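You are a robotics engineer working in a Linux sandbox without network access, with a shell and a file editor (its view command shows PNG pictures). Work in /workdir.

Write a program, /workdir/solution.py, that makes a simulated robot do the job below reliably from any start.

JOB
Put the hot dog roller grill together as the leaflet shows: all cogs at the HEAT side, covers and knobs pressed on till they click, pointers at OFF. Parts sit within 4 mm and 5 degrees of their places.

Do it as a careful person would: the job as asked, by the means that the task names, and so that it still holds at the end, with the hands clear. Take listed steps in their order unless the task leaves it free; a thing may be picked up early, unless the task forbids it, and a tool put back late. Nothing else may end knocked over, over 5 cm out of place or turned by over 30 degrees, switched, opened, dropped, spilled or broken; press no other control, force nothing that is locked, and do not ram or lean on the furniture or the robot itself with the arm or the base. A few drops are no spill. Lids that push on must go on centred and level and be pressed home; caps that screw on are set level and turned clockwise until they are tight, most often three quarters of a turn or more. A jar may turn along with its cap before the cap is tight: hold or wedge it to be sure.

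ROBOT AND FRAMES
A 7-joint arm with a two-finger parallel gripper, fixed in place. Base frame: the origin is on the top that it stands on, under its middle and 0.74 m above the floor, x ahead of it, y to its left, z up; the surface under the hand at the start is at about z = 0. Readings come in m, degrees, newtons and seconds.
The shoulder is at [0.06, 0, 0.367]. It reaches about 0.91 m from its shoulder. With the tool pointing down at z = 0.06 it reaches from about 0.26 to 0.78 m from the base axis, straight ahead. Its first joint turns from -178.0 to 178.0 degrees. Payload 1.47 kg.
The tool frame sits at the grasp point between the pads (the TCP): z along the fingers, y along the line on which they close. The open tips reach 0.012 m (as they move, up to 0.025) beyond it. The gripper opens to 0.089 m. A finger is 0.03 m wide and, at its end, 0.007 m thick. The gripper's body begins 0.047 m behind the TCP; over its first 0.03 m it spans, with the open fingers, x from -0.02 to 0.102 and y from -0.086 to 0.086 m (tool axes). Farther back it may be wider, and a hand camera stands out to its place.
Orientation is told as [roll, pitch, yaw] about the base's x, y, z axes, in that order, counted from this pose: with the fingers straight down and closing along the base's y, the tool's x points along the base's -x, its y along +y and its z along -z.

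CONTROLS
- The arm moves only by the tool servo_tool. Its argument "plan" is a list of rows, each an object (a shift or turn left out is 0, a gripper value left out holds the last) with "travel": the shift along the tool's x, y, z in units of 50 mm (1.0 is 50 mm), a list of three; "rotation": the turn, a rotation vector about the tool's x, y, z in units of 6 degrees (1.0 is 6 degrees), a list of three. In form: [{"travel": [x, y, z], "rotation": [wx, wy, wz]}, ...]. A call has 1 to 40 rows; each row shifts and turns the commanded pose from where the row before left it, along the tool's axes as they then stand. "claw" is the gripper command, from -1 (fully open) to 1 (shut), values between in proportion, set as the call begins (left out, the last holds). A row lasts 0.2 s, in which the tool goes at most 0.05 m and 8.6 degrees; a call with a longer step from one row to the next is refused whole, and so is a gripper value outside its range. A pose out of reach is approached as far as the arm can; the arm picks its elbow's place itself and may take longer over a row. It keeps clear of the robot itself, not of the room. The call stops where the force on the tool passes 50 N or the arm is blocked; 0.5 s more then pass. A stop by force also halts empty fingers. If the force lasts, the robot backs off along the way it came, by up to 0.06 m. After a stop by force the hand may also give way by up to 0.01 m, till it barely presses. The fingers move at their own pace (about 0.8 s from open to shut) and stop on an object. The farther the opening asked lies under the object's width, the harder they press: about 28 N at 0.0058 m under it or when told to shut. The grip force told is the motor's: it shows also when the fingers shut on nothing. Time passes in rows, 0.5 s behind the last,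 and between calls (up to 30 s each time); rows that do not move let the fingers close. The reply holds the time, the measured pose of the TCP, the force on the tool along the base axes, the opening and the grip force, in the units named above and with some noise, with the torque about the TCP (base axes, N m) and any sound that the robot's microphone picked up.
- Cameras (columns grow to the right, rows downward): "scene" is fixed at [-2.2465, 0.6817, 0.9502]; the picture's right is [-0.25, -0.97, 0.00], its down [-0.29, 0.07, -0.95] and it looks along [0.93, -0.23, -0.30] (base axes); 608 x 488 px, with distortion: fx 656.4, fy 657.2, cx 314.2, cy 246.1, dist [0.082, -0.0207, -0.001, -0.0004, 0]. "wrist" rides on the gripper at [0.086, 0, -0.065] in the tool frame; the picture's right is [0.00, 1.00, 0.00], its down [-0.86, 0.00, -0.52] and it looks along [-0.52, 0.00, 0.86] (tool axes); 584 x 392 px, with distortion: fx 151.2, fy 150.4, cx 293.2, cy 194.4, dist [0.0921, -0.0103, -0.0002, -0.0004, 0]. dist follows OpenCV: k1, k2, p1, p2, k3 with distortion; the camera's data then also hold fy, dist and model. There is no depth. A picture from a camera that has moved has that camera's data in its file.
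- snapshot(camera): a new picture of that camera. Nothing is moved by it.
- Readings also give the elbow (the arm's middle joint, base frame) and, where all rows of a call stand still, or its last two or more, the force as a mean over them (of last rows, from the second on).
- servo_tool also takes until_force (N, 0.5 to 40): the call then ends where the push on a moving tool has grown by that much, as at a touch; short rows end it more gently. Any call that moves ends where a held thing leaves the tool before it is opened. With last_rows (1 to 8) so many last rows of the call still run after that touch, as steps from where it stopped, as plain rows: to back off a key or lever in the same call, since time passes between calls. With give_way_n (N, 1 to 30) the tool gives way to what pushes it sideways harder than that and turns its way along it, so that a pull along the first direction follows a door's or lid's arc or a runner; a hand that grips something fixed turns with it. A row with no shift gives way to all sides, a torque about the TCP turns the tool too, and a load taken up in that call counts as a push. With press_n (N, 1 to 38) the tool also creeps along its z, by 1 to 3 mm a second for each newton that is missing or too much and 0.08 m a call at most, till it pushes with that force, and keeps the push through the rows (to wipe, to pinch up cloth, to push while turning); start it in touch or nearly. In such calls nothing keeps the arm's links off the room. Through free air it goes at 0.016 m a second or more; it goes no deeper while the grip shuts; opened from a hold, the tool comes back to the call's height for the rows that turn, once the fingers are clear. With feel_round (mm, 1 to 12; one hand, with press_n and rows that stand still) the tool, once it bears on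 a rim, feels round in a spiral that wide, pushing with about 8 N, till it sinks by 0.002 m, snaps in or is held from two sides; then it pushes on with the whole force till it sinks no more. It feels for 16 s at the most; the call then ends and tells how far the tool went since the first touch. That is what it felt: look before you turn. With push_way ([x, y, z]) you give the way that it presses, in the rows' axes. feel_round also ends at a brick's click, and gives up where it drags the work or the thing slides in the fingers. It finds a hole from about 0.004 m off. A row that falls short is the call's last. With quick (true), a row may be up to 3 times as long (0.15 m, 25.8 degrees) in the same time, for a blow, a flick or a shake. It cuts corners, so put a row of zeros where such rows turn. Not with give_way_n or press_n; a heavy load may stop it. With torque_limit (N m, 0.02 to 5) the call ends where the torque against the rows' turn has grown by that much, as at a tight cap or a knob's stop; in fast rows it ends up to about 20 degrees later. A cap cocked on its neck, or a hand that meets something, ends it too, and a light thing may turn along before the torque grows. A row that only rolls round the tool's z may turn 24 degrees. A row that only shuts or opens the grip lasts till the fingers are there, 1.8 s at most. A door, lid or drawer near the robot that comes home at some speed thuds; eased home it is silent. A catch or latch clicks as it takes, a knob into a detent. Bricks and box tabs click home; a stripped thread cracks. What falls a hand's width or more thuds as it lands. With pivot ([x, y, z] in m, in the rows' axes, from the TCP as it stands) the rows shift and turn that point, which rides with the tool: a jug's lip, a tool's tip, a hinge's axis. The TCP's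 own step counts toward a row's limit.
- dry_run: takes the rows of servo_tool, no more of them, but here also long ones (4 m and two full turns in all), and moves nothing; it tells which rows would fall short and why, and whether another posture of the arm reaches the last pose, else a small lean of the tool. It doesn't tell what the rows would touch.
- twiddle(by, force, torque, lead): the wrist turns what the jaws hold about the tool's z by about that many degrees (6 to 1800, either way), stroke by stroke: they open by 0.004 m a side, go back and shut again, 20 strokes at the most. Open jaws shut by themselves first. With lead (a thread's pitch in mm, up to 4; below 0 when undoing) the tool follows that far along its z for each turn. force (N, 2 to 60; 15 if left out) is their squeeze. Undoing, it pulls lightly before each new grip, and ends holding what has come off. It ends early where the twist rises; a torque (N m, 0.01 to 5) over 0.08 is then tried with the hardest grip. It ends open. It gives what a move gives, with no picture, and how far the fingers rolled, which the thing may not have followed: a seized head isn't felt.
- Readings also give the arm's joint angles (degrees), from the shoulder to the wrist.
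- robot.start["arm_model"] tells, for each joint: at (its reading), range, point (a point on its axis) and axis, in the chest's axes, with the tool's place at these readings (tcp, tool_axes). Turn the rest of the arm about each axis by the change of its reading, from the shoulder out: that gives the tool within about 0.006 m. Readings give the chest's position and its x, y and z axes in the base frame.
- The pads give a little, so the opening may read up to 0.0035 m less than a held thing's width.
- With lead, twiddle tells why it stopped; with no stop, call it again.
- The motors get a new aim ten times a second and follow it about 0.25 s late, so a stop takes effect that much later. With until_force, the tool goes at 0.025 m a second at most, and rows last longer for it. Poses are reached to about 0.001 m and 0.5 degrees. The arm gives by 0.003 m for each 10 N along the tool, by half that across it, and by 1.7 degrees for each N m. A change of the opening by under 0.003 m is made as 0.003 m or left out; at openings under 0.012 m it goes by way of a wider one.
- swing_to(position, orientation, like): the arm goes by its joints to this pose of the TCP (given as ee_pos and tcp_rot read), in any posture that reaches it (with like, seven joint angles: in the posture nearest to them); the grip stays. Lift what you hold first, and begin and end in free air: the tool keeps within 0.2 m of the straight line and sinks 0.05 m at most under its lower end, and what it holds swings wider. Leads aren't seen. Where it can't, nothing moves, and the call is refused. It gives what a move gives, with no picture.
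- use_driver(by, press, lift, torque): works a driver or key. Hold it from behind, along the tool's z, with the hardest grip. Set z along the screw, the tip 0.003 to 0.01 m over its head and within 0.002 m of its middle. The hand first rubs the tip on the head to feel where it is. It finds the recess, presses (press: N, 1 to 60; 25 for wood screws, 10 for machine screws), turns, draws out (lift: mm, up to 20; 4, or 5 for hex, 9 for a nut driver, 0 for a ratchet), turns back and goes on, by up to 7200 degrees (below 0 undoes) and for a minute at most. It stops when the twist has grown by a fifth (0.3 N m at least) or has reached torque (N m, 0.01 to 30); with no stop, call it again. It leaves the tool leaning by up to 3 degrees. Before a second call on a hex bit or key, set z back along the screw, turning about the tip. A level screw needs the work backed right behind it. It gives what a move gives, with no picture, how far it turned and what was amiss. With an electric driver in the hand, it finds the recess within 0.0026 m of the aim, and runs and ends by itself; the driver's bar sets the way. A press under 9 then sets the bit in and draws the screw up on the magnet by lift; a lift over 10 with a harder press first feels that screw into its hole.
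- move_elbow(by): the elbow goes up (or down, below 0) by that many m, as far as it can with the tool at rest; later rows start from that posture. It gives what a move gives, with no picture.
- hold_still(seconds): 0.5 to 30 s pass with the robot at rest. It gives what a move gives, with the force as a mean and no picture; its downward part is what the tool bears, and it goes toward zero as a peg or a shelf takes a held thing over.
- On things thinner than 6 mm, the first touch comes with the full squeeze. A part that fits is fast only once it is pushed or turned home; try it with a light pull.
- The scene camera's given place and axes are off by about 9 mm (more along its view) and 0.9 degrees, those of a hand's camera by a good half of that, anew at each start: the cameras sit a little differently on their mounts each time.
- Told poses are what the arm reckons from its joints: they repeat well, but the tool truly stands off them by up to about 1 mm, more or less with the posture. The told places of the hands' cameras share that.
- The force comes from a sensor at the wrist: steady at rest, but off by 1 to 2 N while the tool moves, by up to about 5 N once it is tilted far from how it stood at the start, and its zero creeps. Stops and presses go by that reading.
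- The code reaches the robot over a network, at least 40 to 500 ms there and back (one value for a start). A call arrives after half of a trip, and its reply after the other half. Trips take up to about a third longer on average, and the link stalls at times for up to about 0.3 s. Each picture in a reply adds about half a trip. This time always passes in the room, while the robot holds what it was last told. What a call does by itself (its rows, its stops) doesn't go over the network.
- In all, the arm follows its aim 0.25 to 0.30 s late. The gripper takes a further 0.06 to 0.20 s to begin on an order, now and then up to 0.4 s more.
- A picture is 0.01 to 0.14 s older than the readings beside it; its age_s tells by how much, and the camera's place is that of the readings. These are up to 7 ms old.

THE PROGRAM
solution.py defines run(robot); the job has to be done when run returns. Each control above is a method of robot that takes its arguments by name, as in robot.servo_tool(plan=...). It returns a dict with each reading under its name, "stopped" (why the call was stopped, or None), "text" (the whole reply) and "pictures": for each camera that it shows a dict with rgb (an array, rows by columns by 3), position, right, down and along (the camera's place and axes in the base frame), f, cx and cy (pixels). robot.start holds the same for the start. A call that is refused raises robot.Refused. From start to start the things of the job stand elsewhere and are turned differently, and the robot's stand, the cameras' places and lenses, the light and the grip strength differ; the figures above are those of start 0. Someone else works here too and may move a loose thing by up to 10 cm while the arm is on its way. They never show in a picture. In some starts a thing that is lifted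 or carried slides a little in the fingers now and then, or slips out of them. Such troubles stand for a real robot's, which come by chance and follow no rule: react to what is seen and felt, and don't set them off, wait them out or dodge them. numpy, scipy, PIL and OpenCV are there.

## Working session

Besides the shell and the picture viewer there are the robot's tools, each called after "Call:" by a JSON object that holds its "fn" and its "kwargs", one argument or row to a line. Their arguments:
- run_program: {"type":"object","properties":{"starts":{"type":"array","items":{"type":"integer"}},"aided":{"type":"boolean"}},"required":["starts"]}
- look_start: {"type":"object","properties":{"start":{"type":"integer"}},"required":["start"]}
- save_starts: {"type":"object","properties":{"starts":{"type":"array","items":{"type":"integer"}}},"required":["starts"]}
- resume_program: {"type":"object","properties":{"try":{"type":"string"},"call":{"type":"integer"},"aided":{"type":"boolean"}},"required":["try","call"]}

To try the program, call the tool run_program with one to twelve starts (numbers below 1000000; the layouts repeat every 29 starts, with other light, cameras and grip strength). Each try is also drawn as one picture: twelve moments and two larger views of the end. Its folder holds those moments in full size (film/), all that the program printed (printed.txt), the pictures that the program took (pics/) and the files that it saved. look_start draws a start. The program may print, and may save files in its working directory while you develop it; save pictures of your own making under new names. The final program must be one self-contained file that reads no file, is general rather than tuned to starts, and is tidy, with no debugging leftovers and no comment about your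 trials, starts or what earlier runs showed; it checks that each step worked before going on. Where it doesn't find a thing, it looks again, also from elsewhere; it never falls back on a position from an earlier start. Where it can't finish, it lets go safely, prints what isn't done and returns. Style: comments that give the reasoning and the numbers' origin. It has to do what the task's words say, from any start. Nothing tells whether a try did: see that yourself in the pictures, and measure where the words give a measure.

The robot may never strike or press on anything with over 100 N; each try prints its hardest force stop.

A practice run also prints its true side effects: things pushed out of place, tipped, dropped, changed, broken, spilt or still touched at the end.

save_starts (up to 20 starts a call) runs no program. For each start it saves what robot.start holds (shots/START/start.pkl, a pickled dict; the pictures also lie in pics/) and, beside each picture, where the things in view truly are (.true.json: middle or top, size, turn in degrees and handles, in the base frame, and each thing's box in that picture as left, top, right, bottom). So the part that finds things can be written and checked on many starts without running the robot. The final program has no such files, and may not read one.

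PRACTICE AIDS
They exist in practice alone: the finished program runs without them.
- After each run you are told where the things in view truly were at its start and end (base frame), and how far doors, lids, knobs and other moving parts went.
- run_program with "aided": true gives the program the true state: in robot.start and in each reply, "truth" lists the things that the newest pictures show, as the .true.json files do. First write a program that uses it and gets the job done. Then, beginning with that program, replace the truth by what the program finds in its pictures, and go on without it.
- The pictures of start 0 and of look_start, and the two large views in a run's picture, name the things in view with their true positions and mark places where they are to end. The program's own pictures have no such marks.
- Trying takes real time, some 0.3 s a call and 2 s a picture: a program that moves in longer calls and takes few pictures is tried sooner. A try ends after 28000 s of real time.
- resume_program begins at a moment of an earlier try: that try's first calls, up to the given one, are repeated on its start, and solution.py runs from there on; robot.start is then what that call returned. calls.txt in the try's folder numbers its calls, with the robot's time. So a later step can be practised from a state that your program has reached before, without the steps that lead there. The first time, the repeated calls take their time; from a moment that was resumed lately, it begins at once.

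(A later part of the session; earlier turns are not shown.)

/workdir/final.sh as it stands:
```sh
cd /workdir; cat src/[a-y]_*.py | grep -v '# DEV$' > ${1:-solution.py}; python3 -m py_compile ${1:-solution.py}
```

```bash
cd /workdir && cp -r src src_v10 && sh final.sh && wc solution.py && grep -n "DEV\|truth\|open(\|pickle\|print(" solution.py; awk 'length>100' solution.py | wc -l; sed -n 1,490p solution.py
```

```text
  2322  15129 111259 solution.py
2300:                print(f'Trouble with the {kind.name}: {trouble}.')
2322:        print('Not done:', ', '.join(kind.name for kind in job.wanted))
0
"""Puts the hot dog roller grill together in the leaflet's order: the drip pan, five rollers from
the rear to the front with their cogs at HEAT, both bearing covers, both knobs pointing at OFF.

All seeing is done with the wrist camera, by fitting edge models to its pictures; its mount is
first calibrated on the grill. A part is found on a map of the table, measured from close by,
taken, measured again in the fingers and against the grill, lowered until it touches, pressed on
if it has to click, and checked by sight, touch and sound. Whatever goes wrong raises Trouble:
then the hand is freed, the table is looked over again, and the step is planned anew.

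Conventions
- Poses are 4 x 4 matrices, in the base frame unless told otherwise. Lengths are in m and angles
  in degrees, but boxes, rings, grasps and search ranges are written in mm.
- The sizes of the grill, its parts, the leaflet and the robot's stand were measured in calibrated
  pictures. Those of the arm and the hand come from the robot's description.
- A share is the part of a model's visible edges that the pictures confirm: 0.8 to 1 in a clear
  view of the right thing, and mostly under 0.4 by chance.
- A cost ranks plans: under 3 is comfortable, 10 is tight, and infinite can't be done.
"""
import collections
import contextlib
import copy
import functools
import itertools
import operator

import cv2
import numpy as np
from scipy.ndimage import gaussian_filter, gaussian_filter1d, map_coordinates
from scipy.optimize import least_squares
from scipy.spatial.transform import Rotation

MM = 0.001
first, second = operator.itemgetter(0), operator.itemgetter(1)


class Trouble(Exception):
    """A step did not go as planned; the caller looks again and retries."""


# ---------------------------------------------------------------- frames

def frame(x=0.0, y=0.0, z=0.0, yaw=0.0):
    """A 4 x 4 pose: a shift (m) and a turn about z (degrees)."""
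    return nudge([x, y, z, 0, 0, np.radians(yaw)])


def nudge(v):
    """A 4 x 4 pose from a shift (m) and a rotation vector (rad)."""
    T = np.eye(4)
    T[:3, :3] = Rotation.from_rotvec(v[3:]).as_matrix()
    T[:3, 3] = v[:3]
    return T


def tilt(about_x=0.0, about_y=0.0):
    return nudge([0, 0, 0, np.radians(about_x), np.radians(about_y), 0])


def apply(T, points):
    """Points moved by a pose, or by each of a stack of poses."""
    shift = T[:3, 3] if T.ndim == 2 else T[:, None, :3, 3]
    return np.asarray(points, float) @ T[..., :3, :3].swapaxes(-1, -2) + shift


inv = np.linalg.inv


def shifted(T, by):
    """A pose shifted along the base's axes."""
    T = T.copy()
    T[:3, 3] += by
    return T


def raised(T, dz):
    return shifted(T, (0, 0, dz))


def at_height(T, z):
    return raised(T, z - T[2, 3])


def heading(v):
    """The direction of a vector as seen from above."""
    return np.degrees(np.arctan2(v[1], v[0]))


def apart(A, B):
    """Distance (m) and angle (degrees) between two poses."""
    turn = Rotation.from_matrix(A[:3, :3].T @ B[:3, :3]).magnitude()
    return np.linalg.norm(A[:3, 3] - B[:3, 3]), np.degrees(turn)


def within(A, B, metres, degrees):
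    return bool(np.all(np.less(apart(A, B), (metres, degrees))))


def box(xs, ys, zs):
    """Lower and upper corner (m) of a box whose ranges are given in mm."""
    return np.sort(np.array([xs, ys, zs], float).T, axis=0) * MM


def corners(b):
    return np.array(list(itertools.product(*b.T)))


def filled(b, spacing):
    """A grid of points through a box, its faces included."""
    return np.array(list(itertools.product(
        *[np.linspace(lo, hi, int((hi - lo) / spacing) + 2) for lo, hi in b.T])))


def ring(radius, z, x=0.0, y=0.0, n=32):
    """Corners (m) of a level circle given in mm, counter-clockwise from above."""
    a = np.arange(n) * 2 * np.pi / n
    return np.c_[x + radius * np.cos(a), y + radius * np.sin(a), np.full(n, z)] * MM


def distance(points, T, b):
    """How far points are from the box b that stands at the pose T; below 0 inside."""
    d = abs((points - T[:3, 3]) @ T[:3, :3] - b.mean(0)) - (b[1] - b[0]) / 2
    return np.linalg.norm(np.maximum(d, 0), axis=-1) + np.minimum(d.max(-1), 0)


def clearance(points, solids):
    """How far each point is from the nearest of some (pose, box)."""
    return np.min([distance(points, T, b) for T, b in solids], 0)


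def crosses(start, ends, b):
    """Which lines from start to ends pass through the box b."""
    d = ends - start
    d = np.where(np.abs(d) < 1e-9, 1e-9, d)
    t0, t1 = (b[0] - start) / d, (b[1] - start) / d
    enter, leave = np.minimum(t0, t1).max(-1), np.maximum(t0, t1).min(-1)
    return (enter < leave) & (enter < 1) & (leave > 0)


# ---------------------------------------------------------------- pictures

def hand_boxes(gap):
    """Boxes (tool frame) that hold all of the hand that the wrist camera can see."""
    half = gap / 2 / MM
    parts = [box((-40, 30), (-90, 90), (-200, -40))]
    for s in (-1, 1):
        parts.append(box((-18, 18), (s * (half - 1.5), s * (half + 15)), (-45, 28)))
        parts.append(box((-15, 15), (s * (half - 1.5), s * (half + 45)), (-60, -12)))
    return parts


def sample(image, uv):
    """An image's values at a table of pixels."""
    return cv2.remap(image, uv.astype(np.float32), None, cv2.INTER_LINEAR)


class View:
    """A wrist picture with its lens, and the hand's state when it was taken."""

    def __init__(self, picture, tool, gap, mount):
        self.rgb = picture['rgb'].astype(np.float32)
        axes = np.array([picture['right'], picture['down'], picture['along']], float).T
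        self.told = np.eye(4)
        self.told[:3, :3] = Rotation.from_matrix(axes).as_matrix()
        self.told[:3, 3] = picture['position']
        self.focal = np.array([picture['f'], picture['fy']])
        self.centre = np.array([picture['cx'], picture['cy']])
        self.dist = picture['dist']
        self.tool, self.gap = tool, gap
        self.mount = mount      # the mount's error; all views share this one array
        r, g, b = self.rgb.transpose(2, 0, 1)
        # Red paint is dark in green; black plastic is dark in red; steel has none of the
        # tint of the table or the paint, in light or in shade. Before an unknown background
        # any change of colour counts. The factors give all about the contrast of a grey picture.
        self.channels = {'green': g, 'red': r, 'tint': 250 * np.log((r + g + 16) / (2 * b + 16)),
                         'any': 18 * np.sqrt(self.rgb)}
        self.slopes = {}

    @property
    def eye(self):
        return self.told @ self.mount

    def imagined(self, tool):
        """The same camera with the hand at another pose, to tell what it would see."""
        other = copy.copy(self)
        other.tool, other.told = tool, tool @ inv(self.tool) @ self.told
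        return other

    def lens(self, q):
        """Pixels of points in the camera's frame; far off the picture if out of view."""
        depth = np.maximum(q[..., 2], 1e-4)
        x, y = q[..., 0] / depth, q[..., 1] / depth
        r2 = x * x + y * y
        k1, k2, p1, p2 = self.dist[:4]
        g = 1 + k1 * r2 + k2 * r2 * r2
        uv = np.stack([x * g + 2 * p1 * x * y + p2 * (r2 + 2 * x * x),
                       y * g + p1 * (r2 + 2 * y * y) + 2 * p2 * x * y], -1)
        # Beyond the picture's corners the distortion's polynomial would fold back.
        return np.where(r2[..., None] < 5, uv * self.focal + self.centre, -1000.0)

    def pixels(self, points):
        return self.lens(apply(inv(self.eye), points))

    def read(self, channel, points):
        """A channel's values where some points appear."""
        uv = self.pixels(points)
        return map_coordinates(self.channels[channel], [uv[..., 1], uv[..., 0]], order=1)

    def steepness(self, channel, uv, normal):
        """How fast a channel rises along normals at pixels; for 'any', how much faster the
        colour changes along them than across."""
        if channel not in self.slopes:
            # The blur of 1.3 px, about the lens's own, takes out the grain.
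            gy, gx = np.gradient(cv2.GaussianBlur(self.channels[channel], (0, 0), 1.3), axis=(0, 1))
            products = ((a * b).mean(2) for a, b in ((gx, gx), (gx, gy), (gy, gy)))
            self.slopes[channel] = np.dstack(list(products) if channel == 'any' else [gx, gy])
        slope = sample(self.slopes[channel], uv)
        if channel != 'any':
            return (slope * normal).sum(-1)
        x, y = normal.T
        along, across = (np.sqrt(abs((slope * np.c_[a * a, 2 * a * b, b * b]).sum(-1)))
                         for a, b in ((x, y), (y, -x)))
        return along - 2 * across

    def sees(self, points, screens=(), margin=3):
        """Which points are in the picture and behind neither the hand nor a (pose, box)."""
        uv = self.pixels(points)
        size = np.array(self.rgb.shape[1::-1])
        seen = ((uv > margin) & (uv < size - 1 - margin)).all(-1)
        for T, b in [(self.tool, b) for b in hand_boxes(self.gap)] + list(screens):
            back = inv(T)
            seen &= ~crosses(apply(back, self.eye[:3, 3]), apply(back, points), b)
        return seen


def outline(points, to_camera):
    """The silhouette of a convex solid, as edges with the solid on their dark side."""
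    q = apply(to_camera, points)
    flat = (q[:, :2] / np.maximum(q[:, 2:], 1e-3)).astype(np.float32)
    return loop(points[cv2.convexHull(flat, clockwise=True, returnPoints=False)[:, 0]])


def loop(points):
    """The edges round a polygon."""
    return np.stack([points, np.roll(points, -1, 0)], 1)


def edge_points(edges, spacing):
    """Evenly spread points on edges (n x 2 x 3), and the edges' directions there."""
    along = edges[:, 1] - edges[:, 0]
    length = np.linalg.norm(along, axis=1)
    ends = np.cumsum(length)
    s = np.arange(spacing / 2, ends[-1], spacing)
    i = np.searchsorted(ends, s)
    way = along[i] / length[i, None]
    return edges[i, 1] - way * (ends[i] - s)[:, None], way


def visible_edges(view, model, pose, screens):
    """For each group of a model's edges its channel, the points that the view shows
    (in the model's frame) and their normals in the picture, from dark to light.

    A model maps the pose in the camera's frame to groups of (channel, edges,
    spacing of the points, boxes of its own that can hide them).
    """
    M = inv(view.eye) @ pose
    for channel, edges, spacing, own in model(M):
        P, way = edge_points(edges, spacing)
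        keep = view.sees(apply(pose, P), [(pose, b) for b in own] + list(screens))
        if keep.any():
            P, way = P[keep], way[keep]
            along = view.lens(apply(M, P + 1e-5 * way)) - view.lens(apply(M, P))
            yield channel, P, along[:, ::-1] * [-1, 1] / np.linalg.norm(along, axis=1)[:, None]


def find_edges(view, channel, uv, normal, reach):
    """For each pixel the offset along its normal to the next step from dark to light."""
    s = np.arange(-reach - 2, reach + 2.01, 0.5)
    side = normal[:, ::-1] * [1, -1]
    at = (uv[:, None, None] + s[:, None, None] * normal[:, None, None]
          + np.array([-1, 0, 1])[:, None] * side[:, None, None])
    profile = np.mean([map_coordinates(plane, [at[..., 1], at[..., 0]], order=1, mode='nearest')
                       for plane in np.moveaxis(np.atleast_3d(view.channels[channel]), 2, 0)], -1)
    slope = 2 * gaussian_filter1d(profile, 1.3, axis=2, order=1, mode='nearest')
    slope = np.sqrt(np.mean(slope ** 2, 0)) if channel == 'any' else slope[0]
    peak = (slope >= np.roll(slope, 1, 1)) & (slope > np.roll(slope, -1, 1)) & (abs(s) <= reach)
    merit = np.where(peak, np.sqrt(np.maximum(slope, 0)) * np.exp(-(s / reach) ** 2), 0)
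    k = np.clip(merit.argmax(1), 1, len(s) - 2)
    rows = np.arange(len(k))
    # A parabola through the peak gives its place between the samples.
    a, b, c = slope[rows, k - 1], slope[rows, k], slope[rows, k + 1]
    offset = s[k] + 0.25 * (a - c) / np.minimum(a - 2 * b + c, -1e-6)
    # Grain makes slopes of about 2 levels a pixel; from 15 on an edge counts in full.
    weight = np.clip((b - 3) / 12, 0, 1) * (merit.max(1) > 0)
    return np.where(weight > 0, offset, 0), weight


def measure(view, model, pose, reach, screens):
    """Edge offsets (px) of a model in a view, their weights, and their derivatives
    by a nudge of the thing (6) and of the camera's mount (6)."""
    M = inv(view.eye) @ pose
    for channel, P, normal in visible_edges(view, model, pose, screens):
        Q = apply(M, P)
        uv = view.lens(Q)
        offset, weight = find_edges(view, channel, uv, normal, reach)
        J = np.stack([((view.lens(Q + e) - uv) * normal).sum(1)
                      for e in 1e-5 * np.eye(3)], -1) / 1e-5
        own = J @ M[:3, :3]
        yield np.c_[offset, weight, own, np.cross(P, own), -J, -np.cross(Q, J)]


NARROW, WIDE = (3, 2, 1.5), (4, 3, 2, 1.5)      # how far (px) each round of a fit looks for edges


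def fit(views, model, pose, spread, reaches=NARROW, screens=(), axes=None, calibrate=False):
    """Settle a model on the edges in some views. Returns its pose and its share.

    spread tells how far the pose may be off along and about its own axes, or those of the
    frame axes (mm, degrees; 0 holds it fixed). screens are (pose, box) that may hide it.
    With calibrate the camera's mount is fitted too, allowing it about twice its stated error.
    """
    sigma = np.r_[spread, [10, 10, 10, 1, 1, 1] if calibrate else np.zeros(6)]
    sigma = np.diag(sigma * np.tile(np.repeat([MM, np.radians(1)], 3), 2))
    if axes is not None:
        R, p = (inv(pose) @ axes)[:3, :3], (inv(pose) @ axes)[:3, 3]
        sigma[:6] = np.block([[R, np.cross(p, R.T).T], [0 * R, R]]) @ sigma[:6]
    moved = np.zeros(12)        # in units of sigma
    for reach in reaches:
        m = np.vstack([np.zeros((0, 14))]
                      + [rows for v in views for rows in measure(v, model, pose, reach, screens)])
        if len(m) < 12:
            return pose, 0.0
        offset, weight, A = m[:, 0], m[:, 1], m[:, 2:] @ sigma
        step = np.zeros(12)
        for scale in np.geomspace(reach / 2, 0.5, 6):
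            # Outliers count less from round to round. Neighbouring points share their
            # errors, so even a good one counts as 1 px unsure.
            w = weight / (1 + ((offset - A @ step) / scale) ** 2)
            step = np.linalg.solve(A.T @ (A * w[:, None]) + np.eye(12),
                                   A.T @ (w * offset) - moved)
        moved += step
        pose = pose @ nudge(sigma[:6] @ step)
        if calibrate:
            views[0].mount[:] = views[0].mount @ nudge(sigma[6:] @ step)
    return pose, np.mean((weight > 0.1) & (abs(offset - A @ step) < 0.9))


def search(views, model, pose, ranges, screens=(), axes=None):
    """The pose on a grid round the given one whose edges match the pictures best, and its score.

    ranges maps an axis (0 to 5) of the pose, or of the frame axes, to (reach, step)
    in mm or degrees.
    """
    axes = pose if axes is None else axes
    steps = [np.arange(-ranges[k][0], ranges[k][0] + 1e-6, ranges[k][1]) if k in ranges
             else [0.0] for k in range(6)]
    grid = np.array(list(itertools.product(*steps)))
    turns = Rotation.from_rotvec(grid[:, 3:], degrees=True).as_matrix()
    score = np.zeros(len(grid))
    for view in views:
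        M = inv(view.eye) @ axes
        for channel, P, normal in visible_edges(view, model, pose, screens):
            P, normal = apply(inv(axes) @ pose, P[::2]), normal[::2]
            uv = view.lens(apply(M, P @ turns.transpose(0, 2, 1) + grid[:, None, :3] * MM))
            # The root and the cap let many fair edges outweigh a few strong ones.
            score += np.sqrt(np.clip(view.steepness(channel, uv, normal) - 1, 0, 16)).sum(1)
    best = grid[score.argmax()]
    return axes @ nudge(np.r_[best[:3] * MM, np.radians(best[3:])]) @ inv(axes) @ pose, score.max()


# ---------------------------------------------------------------- maps of the table

def ramp(value, zero, one):
    """0 at one value and 1 at another, straight between them and level beyond."""
    return np.clip((value - zero) / (one - zero), 0, 1)


def hues(view):
    """Log ratios red to green and green to blue; shade and exposure leave them alone."""
    logs = np.log(cv2.GaussianBlur(view.rgb, (0, 0), 0.7) + 8)
    return logs[..., 0] - logs[..., 1], logs[..., 1] - logs[..., 2]


def table_hue(views):
    """The hue of the table in this light: that of the yellowest fifth of the pixels."""
    a, b = np.hstack([np.reshape(hues(v), (2, -1)) for v in views])
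    yellow = b - abs(a - 0.15)
    most = yellow > np.percentile(yellow, 80)
    return np.median(a[most]), np.median(b[most])


class Ground:
    """A square map of a level plane, merged from views. Each cell tells from 0 to 1
    how solid (unlike the table), red and dark it looks, and whether any view shows
    bare table there, in light or in shade, or plain table of its very hue."""

    def __init__(self, views, hue, middle, half, z=0.014, cell=0.004, screens=()):
        s = np.arange(-half, half, cell)
        self.cell, self.origin = cell, np.asarray(middle[:2]) - half
        x, y = np.meshgrid(middle[0] + s, middle[1] + s, indexing='ij')
        self.points = np.dstack([x, y, np.full_like(x, z)])
        self.bare, self.plain = np.zeros((2,) + x.shape, bool)
        total, sums = np.zeros(x.shape), np.zeros((3,) + x.shape)
        for view in views:
            uv = view.pixels(self.points)
            seen = uv[..., 0] > 0
            seen[seen] = view.sees(self.points[seen], screens)
            classes = sample(self.classify(view, hue), uv).transpose(2, 0, 1)
            self.bare |= seen & (classes[0] < 0.3)
            self.plain |= seen & (classes[0] < 0.3) & (classes[3] > 0.5)
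            # Near views are the sharpest and the least slanted.
            weight = seen / np.linalg.norm(self.points - view.eye[:3, 3], axis=-1) ** 8
            total += weight
            sums += weight * classes[:3]
        self.seen = total > 0
        self.solid, self.red, self.dark = sums / np.maximum(total, 1e-9)

    @staticmethod
    def classify(view, hue):
        """How solid, red, dark and plain each pixel is. Grey things lie about 0.42 under the
        table in green to blue, a wooden wall 0.2 or more, and the paint over 0.6 above it in
        red to green. Shadows keep 40 % of the table's brightness."""
        a, b = hues(view)
        yellow = ramp(b - hue[1], -0.3, -0.15) * ramp(a - hue[0], 0.45, 0.25)
        bright = view.channels['red'] / np.average(view.channels['red'], weights=yellow + 1e-6)
        plain = b - hue[1] - abs(a - hue[0]) > -0.12
        return np.dstack([1 - yellow * ramp(bright, 0.22, 0.35), ramp(a - hue[0], 0.25, 0.6),
                          ramp(bright, 0.6, 0.35), plain]).astype(np.float32)

    def is_bare(self, points):
        return self.read(self.bare.view(np.uint8), points) > 0

    def read(self, layer, points):
        """A layer's values under some points."""
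        cells = (np.asarray(points)[..., :2] - self.origin) / self.cell
        return map_coordinates(layer, np.moveaxis(cells, -1, 0), order=1, mode='nearest')

    def match(self, layer, length, width, yaws, count):
        """The best places (x, y, yaw) for a rectangle (m) that is filled in a layer,
        with that layer empty round it."""
        n = int((np.hypot(length, width) / 2 + 0.025) / self.cell)
        offsets = np.dstack([*np.mgrid[-n:n + 1, -n:n + 1], np.zeros((2 * n + 1,) * 2)]) * self.cell

        def outside(points, T):
            return (abs(apply(inv(T), points)[..., :2]) - [length / 2, width / 2]).max(-1)

        layer = np.where(self.seen, layer, 0.3).astype(np.float32)
        scores = []
        for yaw in yaws:
            d = outside(offsets, frame(yaw=yaw))
            # The map's blur of about a cell is left out on both sides of the border.
            core, band = 1.0 * (d < -0.003), 1.0 * ((d > 0.005) & (d < 0.018))
            scores.append(cv2.filter2D(layer, -1, core / core.sum() - band / band.sum()))
        best, which = np.max(scores, 0), np.argmax(scores, 0)
        places = []
        while len(places) < count and best.max() > 0.15:
            at = np.unravel_index(best.argmax(), best.shape)
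            places.append((*self.points[at][:2], yaws[which[at]]))
            best[outside(self.points, frame(*places[-1][:2], 0, places[-1][2])) < 0.01] = 0
        return places


def black_spots(views, hue, middle, screens, known, backdrops):
    """Points in the black things within 26 cm of a place, the plainest first: cells that look
    black in all views, lie in no known (pose, box), and are seen before no black backdrop."""
    shape = (105, 105, 32)      # cells of 5 mm, up to the top of a roller that leans on the grill
    grid = np.moveaxis(np.indices(shape), 0, -1) * 0.005 + [*(middle[:2] - 0.26), 0.007]
    black, count = np.ones(shape), np.zeros(shape)
    for view in views:
        solid, red, dark, _ = Ground.classify(view, hue).transpose(2, 0, 1)
        seen = black > 0
        seen[seen] = view.sees(grid[seen], screens)
        at = view.pixels(grid[seen]).T[::-1]
        shown = map_coordinates(solid * dark * (1 - red), at, order=1)
        black[seen] = np.minimum(black[seen], shown)
        seen &= black > 0
        count[seen] += view.sees(3 * grid[seen] - 2 * view.eye[:3, 3], backdrops)
    left = (black > 0) & (count >= 2)
    left[left] = clearance(grid[left], known) > 0.003
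    # Parts are thin; what is black all round is a shadow or a view of the stand.
    black *= left * count
    black = gaussian_filter(black, 1) - 2 * gaussian_filter(black, (4, 4, 1))
    spots = []
    while len(spots) < 8 and black.max() > 0.15:
        spots.append(grid[np.unravel_index(black.argmax(), shape)])
        black[np.linalg.norm(grid - spots[-1], axis=-1) < 0.035] = 0
    return spots


# ---------------------------------------------------------------- the grill
# Its frame: on the table under its middle, x toward SPEED, y toward the rear.
```

```bash
cd /workdir && sed -n 490,970p solution.py
```

```text
# Its frame: on the table under its middle, x toward SPEED, y toward the rear.

GRILL_WALLS = [box((s * 105, s * 134), (-73, 133), (0, 99)) for s in (-1, 1)]
GRILL_BODY = box((-135, 135), (-134, 134), (0, 50))
# The walls with their steel bearing blocks, and the pins for the covers.
GRILL_SOLIDS = ([GRILL_BODY] + [box((s * 102, s * 135), (-74, 134), (0, 100)) for s in (-1, 1)]
                + [box((x - 4, x + 4), (y - 4, y + 4), (100, 109))
                   for x in (-120, 120) for y in (-62, 122)])


def grill_edges(to_camera):
    """Borders of the red paint, which lies to the left of each edge."""
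    x, y, _ = inv(to_camera)[:3, 3] / MM
    edges = [[(-100, -77, 50.4), (100, -77, 50.4)],         # the cream panel
             [(126, -130.9, 50.4), (-126, -130.9, 50.4)]]
    if y < 125:                                             # the floor's rear edge
        edges.append([(100, 133.2, 48.7), (-100, 133.2, 48.7)])
    for s in (-1, 1):
        side = [[(128, -80, 50.4), (128, -128, 50.4)]]      # the panel's end
        # steel beside red on the wall's top, between the slots
        side += [[(120.3, k + 9, 100.2), (120.3, k - 9, 100.2)] for k in (-24, 12, 48, 84)]
        if s * x < 125:                                     # outer edges, as outlines only
            side += [[(134.3, -130, 48.7), (134.3, -80, 48.7)],
                     [(134.6, -70, 100.2), (134.6, 130, 100.2)]]
        edges += list((np.array(side) * [s, 1, 1])[:, ::s])
    return [('green', np.array(edges, float) * MM, 3 * MM, GRILL_WALLS)]


# ---------------------------------------------------------------- the parts
# A part's frame has its origin in the middle of its underside (a roller's on its
# axis) and x along its length (a knob's along its pointer, a roller's away from its cog).

DOWN = np.diag([-1.0, 1.0, -1.0, 1.0])      # the tool at orientation [0, 0, 0]
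TIP = 0.025         # the tips' reach beyond the TCP at openings of up to 40 mm


def pinch(x, y, z, pitch):
    """The tool with its tips at a point (mm), closing along y, its camera toward -x.
    A pitch (degrees) above 0 raises the camera."""
    return frame(x * MM, y * MM, z * MM) @ tilt(about_y=pitch) @ frame(z=TIP) @ DOWN


def corner_drop(pitch):
    """How much lower (mm) a pitch brings the corner of a 30 mm wide finger."""
    return 15 * abs(np.sin(np.radians(pitch)))


def along_x(radius, x0, x1):
    """Corners of a cylinder (mm) round the x axis."""
    return np.vstack([ring(radius, x, n=24) for x in (x0, x1)])[:, [2, 0, 1]]


class Part:
    """What all kinds of parts share. Each kind gives:
    size, yaws      its footprint, and the turns of that to try on a map;
    bulk, body      a box round it, and the corners on which it can come to rest;
    rest, heights   the height of its origin on the maps, and those at which it may truly lie;
    black, clicks   whether it is of black plastic, and whether it is pressed on;
    top             the height over its origin at which fingertips can press on it;
    width           what the fingers hold; opening and release, how far they open to take it and
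                    to let it go, which its neighbours limit; sag, how far it droops when held;
    hover           how far over its place it is sure to be free; seated, how near to its place
                    it gets only if it has found its pins, slots or guides;
    grasps()        (tool pose in its frame, cost);
    likenesses      turns after which it looks the same;
    edges()         its model for fit(); likely is the least share that it shows on the table;
    ranges          where search() looks for it round a find on a map;
    slips, slide    search()'s ranges and fit()'s spread for it in the fingers.
    For a part that has fallen onto other things:
    seeds()         poses to try, with its blackest point, the anchor, at some spot;
    coarse, fine    search()'s ranges from these, and freedom, fit()'s spread.
    """
    rest, heights = 0.0, (0.0,)
    black, clicks, sag = False, False, 0.0
    likenesses = [np.eye(4)]
    likely = 0.7
    ranges = {0: (10, 2), 1: (8, 2), 5: (3, 1.5)}
    anchor, freedom = (0, 0, 0.009), (5, 5, 5, 10, 5, 5)

    def middle(self, pose):
        return apply(pose, self.bulk.mean(0))

    def layer(self, ground):
        """How much each cell of a map looks like it."""
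        return ground.solid * (ground.dark if self.black else 1 - ground.red)

    def lie(self, x, y, floor, turn):
        """Its pose on a floor, turned so, with its middle over x, y."""
        pose = frame(x, y) @ turn @ frame(*-self.bulk.mean(0))
        return raised(pose, floor - apply(pose, self.body)[:, 2].min())

    def foot(self, pose):
        """The point under its middle that is as high as its lowest one."""
        return *self.middle(pose)[:2], apply(pose, self.body)[:, 2].min()

    def span(self, grasp):
        """What the fingers hold with a grasp."""
        return self.width

    def guesses(self, pose, views, screens):
        """Full poses for a footprint that was found on a map."""
        return [pose]

    @property
    def models(self):
        """Its edges as seen before the table, and those for other backgrounds if they differ."""
        return [self.edges]

    def plausible(self, pose, views, screens):
        """Whether it shows the marks that its outline doesn't tell."""
        return True

    def refine(self, pose, views, screens):
        """Its pose as those marks tell it."""
        return pose

    def in_hand(self, view, pose, screens):
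        """Its pose in the fingers, in which it can slide but not move across."""
        pose = search([view], self.edges, pose, self.slips, screens, view.tool)[0]
        return fit([view], self.edges, pose, self.slide, screens=screens, axes=view.tool)

    def as_fitted(self, view, pose, screens):
        """Where it is after it was let go at a pose on the grill; None if that can't be seen."""
        return pose


class Pan(Part):
    """A square steel tray, too wide for the fingers, which take it by a wall."""
    name = 'drip pan'
    size, yaws = (0.16, 0.16), np.arange(0, 90, 5)
    bulk = box((-80, 80), (-80, 80), (0, 18))
    body = corners(bulk)
    width, opening, release, sag = 0.003, 0.024, 0.014, 0.02
    hover, seated, top = 0.03, 0.009, 0.001
    likenesses = [frame(yaw=a) for a in (0, 90, 180, 270)]
    likely = 0.6
    slips, slide = {}, (1, 0, 0, 0, 0, 0)
    coarse = {0: (60, 4), 1: (60, 4), 5: (20, 4)}
    fine = {0: (6, 3), 1: (6, 3), 2: (15, 5), 3: (12, 4), 4: (12, 4)}
    # The outside of the wall mirrors its surroundings, so the rim makes the outline.
    rim = np.vstack([ring(9, 18, 71 * sx, 71 * sy, n=16)[4 * k + np.arange(5) - 16]
                     for k, (sx, sy) in enumerate([(1, 1), (-1, 1), (-1, -1), (1, -1)])])

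    def edges(self, to_camera):
        return [('tint', loop(self.rim), 3 * MM, [])]

    def seeds(self, spot, views, screens):
        leans = [(0, 0), (20, 0), (-20, 0), (0, 20), (0, -20)]
        return [spot @ frame(yaw=yaw) @ tilt(*lean) for yaw in (0, 45) for lean in leans]

    def in_hand(self, view, pose, screens):
        # Its far side sags, and comes level again when it is set down.
        far = [(view.tool, box((-200, 200), (s * 70, s * 200), (-30, 80))) for s in (-1, 1)]
        return super().in_hand(view, pose, screens + far)

    def as_fitted(self, view, pose, screens):
        # Before the dark paint its outline reads a pixel too large, which the height takes up.
        found, share = locate(self, [view], pose, screens, height=2)
        return at_height(found, pose[2, 3]) if share > 0.6 else None

    def grasps(self):
        # By the middle of a wall, with the tips just higher than the 4 mm guides.
        return [(frame(0, 0.0785, 0, spin) @ pinch(0, 0, 5.5 + corner_drop(pitch), pitch), 0)
                for spin in (0, 180) for pitch in (0, -12, 12)]


class Roller(Part):
    """A shiny barrel on two axles, with a black cog at one end."""
    name = 'roller'
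    size, yaws = (0.2, 0.023), np.arange(0, 180, 4)
    bulk, body = box((-119, 119), (-13, 13), (-13, 13)), along_x(13.5, -100, 100)
    rest, heights = 0.019, (0.0135, 0.024)      # on the table, in the cradle
    width, opening, release = 0.023, 0.036, 0.028
    hover, seated, top = 0.034, 0.008, 0.0115
    likenesses = [tilt(about_x=a) for a in range(-35, 36, 5)]
    likely = 0.4        # in the cradle its neighbours hide its flanks
    ranges = {0: (22.5, 2.5), 1: (8, 2), 5: (4, 2)}
    anchor, freedom = (-0.0955, 0, 0), (5, 5, 5, 0, 5, 5)
    coarse = {1: (4, 4), 2: (8, 4), 4: (12, 3), 5: (10, 2)}
    fine = {0: (9, 3), 1: (4, 2), 2: (9, 3), 4: (4, 2), 5: (2, 1)}
    # The barrel's radius is 11.5 mm and the axles' 4, but their flanks mirror the table.
    barrel, cog = along_x(10, -90, 99), along_x(15.3, -101, -90)
    axles = [along_x(3.2, 100, 117), along_x(3.2, -117, -101)]
    # What hides the cog, the barrel and the axles.
    before_cog = [box((-89, 99), (-9, 9), (-9, 9))]
    before_barrel = [box((-103, -88), (-13, 13), (-13, 13))]
    before_axles = [box((-103, 102), (-11, 11), (-11, 11))]

    def edges(self, to_camera):
        return [('tint', outline(self.barrel, to_camera), 3 * MM, self.before_barrel),
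                ('red', outline(self.cog, to_camera), 1.5 * MM, self.before_cog),
                *[('tint', outline(a, to_camera), 1.5 * MM, self.before_axles) for a in self.axles]]

    def contour(self, to_camera):
        """Its true outline, for backgrounds other than the table."""
        steel = [(along_x(11.5, -90, 100), self.before_barrel),
                 (along_x(4, 100, 118), self.before_axles),
                 (along_x(4, -118, -101), self.before_axles)]
        return [self.edges(to_camera)[1],
                *[('any', outline(part, to_camera), 3 * MM, before) for part, before in steel]]

    @property
    def models(self):
        return [self.edges, self.contour]

    def seeds(self, spot, views, screens):
        return [spot @ frame(z=-0.006, yaw=yaw) @ tilt(about_y=pitch) @ frame(0.0955)
                for yaw in range(0, 360, 20) for pitch in (-27, 0, 27)]

    def layer(self, ground):
        return super().layer(ground) * (1 - 0.5 * ground.dark)

    def guesses(self, pose, views, screens):
        return [pose, pose @ frame(yaw=180)]

    @staticmethod
    def crest(view, pose, xs, radius=11.5):
        """Points across the side that faces a camera, at places (mm) along the axis."""
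        facing = np.radians(heading(apply(inv(pose), view.eye[:3, 3])[1:]) + np.arange(-45, 46, 5))
        return apply(pose, MM * np.array(
            [[(x, radius * np.cos(a), radius * np.sin(a)) for a in facing] for x in xs]))

    def plausible(self, pose, views, screens):
        """The cog has about 0.4 of the barrel's brightness beside it. The plain end has all of
        it, or down to 0.6 where it mirrors something black. One end in view will do."""
        def brightness(xs):
            crests = [(view, self.crest(view, pose, xs)) for view in views]
            light = [v.read('red', P).mean(1) for v, P in crests if v.sees(P, screens).all()]
            return light and np.divide(*np.sum(light, 0))

        cog, plain = brightness((-96, -83)), brightness((94, 83))
        return bool(cog or plain) and (cog or 0.54) < min(0.67, 0.8 * (plain or 1))

    def as_fitted(self, view, pose, screens):
        return next((T for T in self.guesses(pose, [view], screens)
                     if self.plausible(T, [view], screens)), None)

    def in_hand(self, view, pose, screens):
        """Along the barrel the picture stays the same, up to its chamfer or the cog, one of
        which is under the camera. Unlike outlines, that needs no plain background."""
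        outward = np.sign(apply(inv(pose), view.eye[:3, 3])[0])
        s = np.arange(-18, 14, 0.1)
        mark = 99.6 if outward > 0 else 89.3
        light = view.read('red', self.crest(view, pose, outward * (mark + s)))
        change = abs(gaussian_filter1d(light, 3, axis=0, order=1, mode='nearest')).mean(1)
        # There it changes by over 30 levels a millimetre, and before that by under 10.
        peaks = (change > 1.6) & (change >= np.roll(change, -1))
        if not peaks.any():
            raise Trouble('it does not sit in the fingers as it should')
        return pose @ frame(outward * s[peaks.argmax()] * MM), 1.0

    def grasps(self):
        # Off the middle, which brings the near end under the camera; the tips pass the axis.
        return [(frame(yaw=spin) @ pinch(-off, 0, -depth, pitch), 7 - depth + (off - 16) / 6)
                for spin in (0, 180) for pitch in (0, -10, 12, 24)
                for depth in (7, 4) for off in (16, 28)]


class Cover(Part):
    """A bar with a hole near each end for the pins on a wall of the grill."""
    name = 'bearing cover'
    size, yaws = (0.208, 0.03), np.arange(0, 180, 4)
    bulk = box((-104, 104), (-15, 15), (0, 16))
    body = corners(bulk)
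    black = clicks = True
    width, opening, release = 0.03, 0.044, 0.04
    hover, seated, top = 0.018, 0.007, 0.016
    slips, slide = {0: (8, 1), 2: (4, 2), 4: (6, 1)}, (2, 0.3, 2, 0, 1.5, 0.3)
    likenesses = [np.eye(4), frame(yaw=180)]
    coarse = {1: (9, 3), 2: (14, 7), 4: (30, 5), 5: (10, 2.5)}
    fine = {0: (100, 5), 1: (3, 3), 2: (6, 6), 3: (45, 15), 4: (4, 4), 5: (2, 2)}
    holes = np.vstack([loop(ring(4.4, 16, x, n=16)) for x in (-92, 92)])

    def edges(self, to_camera):
        facing = inv(to_camera)[2, 3] > 0.04        # the camera sees its top
        return ([('red', outline(self.body, to_camera), 3 * MM, [])]
                + [('red', self.holes, 3 * MM, [])] * int(facing))

    def span(self, grasp):
        return self.width if abs(grasp[1, 1]) > 0.7 else self.top

    def guesses(self, pose, views, screens):
        """After a fall it may lie on its edge."""
        along = frame(yaw=heading(pose[:, 0]))
        other = along @ tilt(about_x=90 * upright(pose))
        return [pose, self.lie(*self.foot(pose), other)]

    def seeds(self, spot, views, screens):
        return [spot @ frame(yaw=yaw) @ tilt(about_x=roll) @ frame(z=-0.008)
                for yaw in range(0, 180, 20) for roll in (0, 90)]

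    def grasps(self):
        # The tips stay 5 mm over its underside, clear of the cogs.
        return [(pinch(-14, 0, 5 + corner_drop(pitch), pitch), 0) for pitch in (0, -10, 10, 20)]


class Knob(Part):
    """A blunt cone with a white bar on its top for a pointer."""
    name = 'control knob'
    size, yaws = (0.028, 0.028), np.array([0])
    bulk, body = box((-16, 16), (-16, 16), (0, 20)), np.vstack([ring(15.5, 0), ring(13.7, 20)])
    black = clicks = True
    width, opening, release = 0.03, 0.044, 0.04
    hover, seated, top = 0.05, 0.007, 0.02
    ranges = {0: (8, 2), 1: (8, 2)}
    coarse = {0: (8, 2), 1: (8, 2), 2: (16, 4)}
    fine = {2: (4, 2), 3: (20, 10), 4: (20, 10)}
    bar = filled(box((0.3, 12.7), (-1.3, 1.3), (20.4, 20.4)), 0.6 * MM)[::2]
    # The pointer is lighter than what is round it, so its edges run clockwise.
    pointer = loop(np.array([(0, 1.6, 20), (13, 1.6, 20), (13, -1.6, 20), (0, -1.6, 20)]) * MM)

    def shape(self, to_camera):
        return [('red', outline(self.body, to_camera), 2 * MM, [])]

    def edges(self, to_camera):
        facing = inv(to_camera)[2, 3] > 0.04        # the camera sees its top
        return self.shape(to_camera) + [('red', self.pointer, 2 * MM, [])] * int(facing)

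    def guesses(self, pose, views, screens):
        """Upright, with the pointer along the lightest ray on the top. After a fall it may
        stand on its head, or lie on its side, where its taper adds 5 degrees."""
        foot = self.foot(pose)
        pose = self.lie(*foot, np.eye(4))
        pose = search(views, self.shape, pose, {0: (10, 1.5), 1: (10, 1.5)}, screens)[0]
        pose = fit(views, self.shape, pose, (2, 2, 0, 0, 0, 0), screens=screens)[0]
        rays = apply(pose, [ring(r, 20, n=120) for r in (5, 7, 9, 11)])
        light = sum(v.read('red', rays).mean(0) for v in views if v.sees(rays, screens).all())
        yield pose @ frame(yaw=3 * np.argmax(light))
        yield self.lie(*foot, tilt(about_y=180))
        for yaw in range(0, 360, 30):
            yield self.lie(*foot, frame(yaw=yaw) @ tilt(about_y=95))

    def seeds(self, spot, views, screens):
        pose = search(views, self.shape, raised(spot, -0.01), self.coarse, screens)[0]
        return [locate(self, views, pose, screens, 5)[0]]

    def pointing(self, view, pose):
        """How many degrees the pointer is turned from a pose, and the part of the top's
        contrast that this explains. Blur skews the short bar in a slanted view, so a
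        blurred bar is fitted to the pixels; the second time to those of the top as found."""
        def misfit(p, at, light):
            x, y, yaw, blur = p
            uv = view.pixels(apply(pose @ frame(x * MM, y * MM, 0, yaw), self.bar))
            bar = np.exp(-((at[:, None] - uv) ** 2).sum(-1) / (2 * blur ** 2)).sum(1)
            A = np.c_[bar, np.ones(len(at)), at - at.mean(0)]
            return A @ np.linalg.lstsq(A, light, rcond=None)[0] - light

        p = np.array([0, 0, 0, 1.0])
        for _ in range(2):
            top = view.pixels(apply(pose, ring(11, 20, *p[:2].clip(-2, 2))))
            mask = np.zeros(view.rgb.shape[:2], np.uint8)
            cv2.fillConvexPoly(mask, top.round().astype(np.int32), 1)
            at, light = np.argwhere(mask)[:, ::-1], view.channels['red'][mask > 0]
            p = least_squares(misfit, p, x_scale=[1, 1, 5, 0.3], args=(at, light)).x
        return p[2], 1 - misfit(p, at, light).var() / light.var()

    def turns(self, pose, views, screens):
        """The pointer's turn from a pose in each view that shows it well. A true pointer
        explains over 0.9 of the contrast, a glint or a hole less."""
        top = apply(pose, ring(13, 20.5))
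        fits = [self.pointing(v, pose) for v in views if v.sees(top, screens).all()]
        return [turn for turn, explained in fits if explained > 0.83]

    def plausible(self, pose, views, screens):
        return not upright(pose) or bool(self.turns(pose, views, screens))

    def refine(self, pose, views, screens):
        turns = upright(pose) and self.turns(pose, views, screens)
        return pose @ frame(yaw=np.mean(turns)) if turns else pose

    def in_hand(self, view, pose, screens):
        """It slides mainly by turning. In this slanted view the pointer reads to 1.5 degrees if
        it runs toward or away from the camera, but only to 8 if it lies across."""
        turned = self.refine(pose, [view], screens)
        doubt = 8 if abs(pose[:3, 0] @ view.tool[:3, 1]) > 0.7 else 1.5
        return turned if apart(pose, turned)[1] > doubt else pose, 1.0

    def as_fitted(self, view, pose, screens):
        found, share = locate(self, [view], pose, screens)
        return self.refine(found, [view], screens) if upright(found) and share > 0.4 else None

    def layer(self, ground):
        """Dark patches that are no longer than a knob seen at a slant."""
        dark = ground.dark.astype(np.float32)
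        n = int(0.07 / ground.cell)
        y, x = np.mgrid[-n:n + 1, -n:n + 1] / n
        lines = [(abs(x * np.sin(a) - y * np.cos(a)) < 0.6 / n) & (np.hypot(x, y) < 0.5)
                 for a in np.arange(12) * np.pi / 12]
        long = [cv2.morphologyEx(dark, cv2.MORPH_OPEN, k.astype(np.uint8)) for k in lines]
        return dark - np.max(long, 0)

    def grasps(self):
        # From any side and at many pitches, since the shafts may be very near to the robot.
        # Where the pitch lowers the camera, a hold higher up gives it more room.
        return [(frame(yaw=spin) @ pinch(0, 0, max(z, 2.5 + corner_drop(pitch)), pitch), z / 4)
                for spin in range(0, 360, 5) for pitch in (0, -6, -12, -15, -17, -19, 10, 20, 30)
                for z in ((0, 11) if pitch < 0 else (0,))]


PAN, ROLLER, COVER, KNOB = Pan(), Roller(), Cover(), Knob()


def upright(pose):
    """Within 41 degrees, so nearer to standing than to lying."""
    return pose[2, 2] > 0.75


def is_level(pose):
    """Within 4 degrees."""
    return pose[2, 2] > 0.9975


def on_table(kind, pose):
    """Whether a part lies on the table or in the cradle in one of the ways that detect knows."""
    return kind.middle(pose)[2] < 0.026 and (kind is KNOB or abs(pose[2, 0]) < 0.02)


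def locate(kind, views, pose, screens, height=0):
    """Settle a part that lies within a centimetre of a pose. Its height is taken as known
    within so many mm: views from one side can't tell it."""
    best = pose, 0.0
    ranges, spread = {**kind.ranges, 2: (height, 5)}, (5, 5, height, 0, 0, 5)
    for guess in kind.guesses(pose, views, screens):
        level = frame(*kind.middle(guess), heading(guess[:, 0]))
        guess = search(views, kind.edges, guess, ranges, screens, level)[0]
        guess, share = fit(views, kind.edges, guess, spread, screens=screens, axes=level)
        # A fallen part shows no mark, so it counts for less.
        share -= 0 if upright(guess) else 0.1
        if share > best[1] and kind.plausible(guess, views, screens):
            best = guess, share
            if share > 0.75 and upright(guess):
                break
    return best


def solidity(kind, pose, ground):
    """How solid the middle of a part's footprint is on a map."""
    core = filled(np.outer([-0.3, 0.3], [*kind.size, 0]), 0.005)
    solid = np.where(ground.seen, ground.solid, 1)
    return ground.read(solid, kind.middle(pose) + core @ pose[:3, :3].T).mean()


def showing(kind, views, pose, screens, least):
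    """The views that show at least some share of a part, the nearest first."""
    marks = apply(pose, filled(kind.bulk, 0.02))
    return sorted((v for v in views if v.sees(marks, screens).mean() > least),
                  key=lambda v: np.linalg.norm(v.eye[:3, 3] - pose[:3, 3]))


def detect(kind, views, ground, screens):
    """Poses of the parts of a kind that lie on a map, with their shares of good edges."""
    found = []
    for x, y, yaw in ground.match(kind.layer(ground), *kind.size, kind.yaws, 12):
        pose = frame(x, y, kind.rest, yaw)
        near = showing(kind, views, pose, screens, 0.55)[:3]
        if near and solidity(kind, pose, ground) > 0.4:
            pose, share = locate(kind, near, pose, screens, 5 if kind.rest else 0)
            if kind.rest:
                pose = at_height(pose, min(kind.heights, key=lambda z: abs(z - pose[2, 3])))
            if share > kind.likely:
                found.append((pose, share))
    return sorted(found, key=second, reverse=True)


def detect_tilted(kind, views, spots, screens):
    """Like detect, for a part that has fallen onto other things at one of some points."""
    found = []
    for model, spot in itertools.product(kind.models, spots):
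        tries = [search(views, model, seed, kind.coarse, screens, frame(*spot, heading(seed[:, 0])))
                 for seed in kind.seeds(frame(*spot), views, screens)]
        for pose, _ in sorted(tries, key=second, reverse=True)[:3]:
            centred = pose @ frame(*kind.bulk.mean(0))
            pose = search(views, model, pose, kind.fine, screens, centred)[0]
            level = frame(*kind.middle(pose), heading(pose[:, 0]))
            pose, share = fit(views, model, pose, kind.freedom, WIDE, screens, level)
            # Only two views tell its height.
            if (len(showing(kind, views, pose, screens, 0.35)) > 1 and kind.middle(pose)[2] > 0.004
                    and kind.plausible(pose, views, screens)):
                found.append((pose, share))
    return sorted(found, key=second, reverse=True)
```

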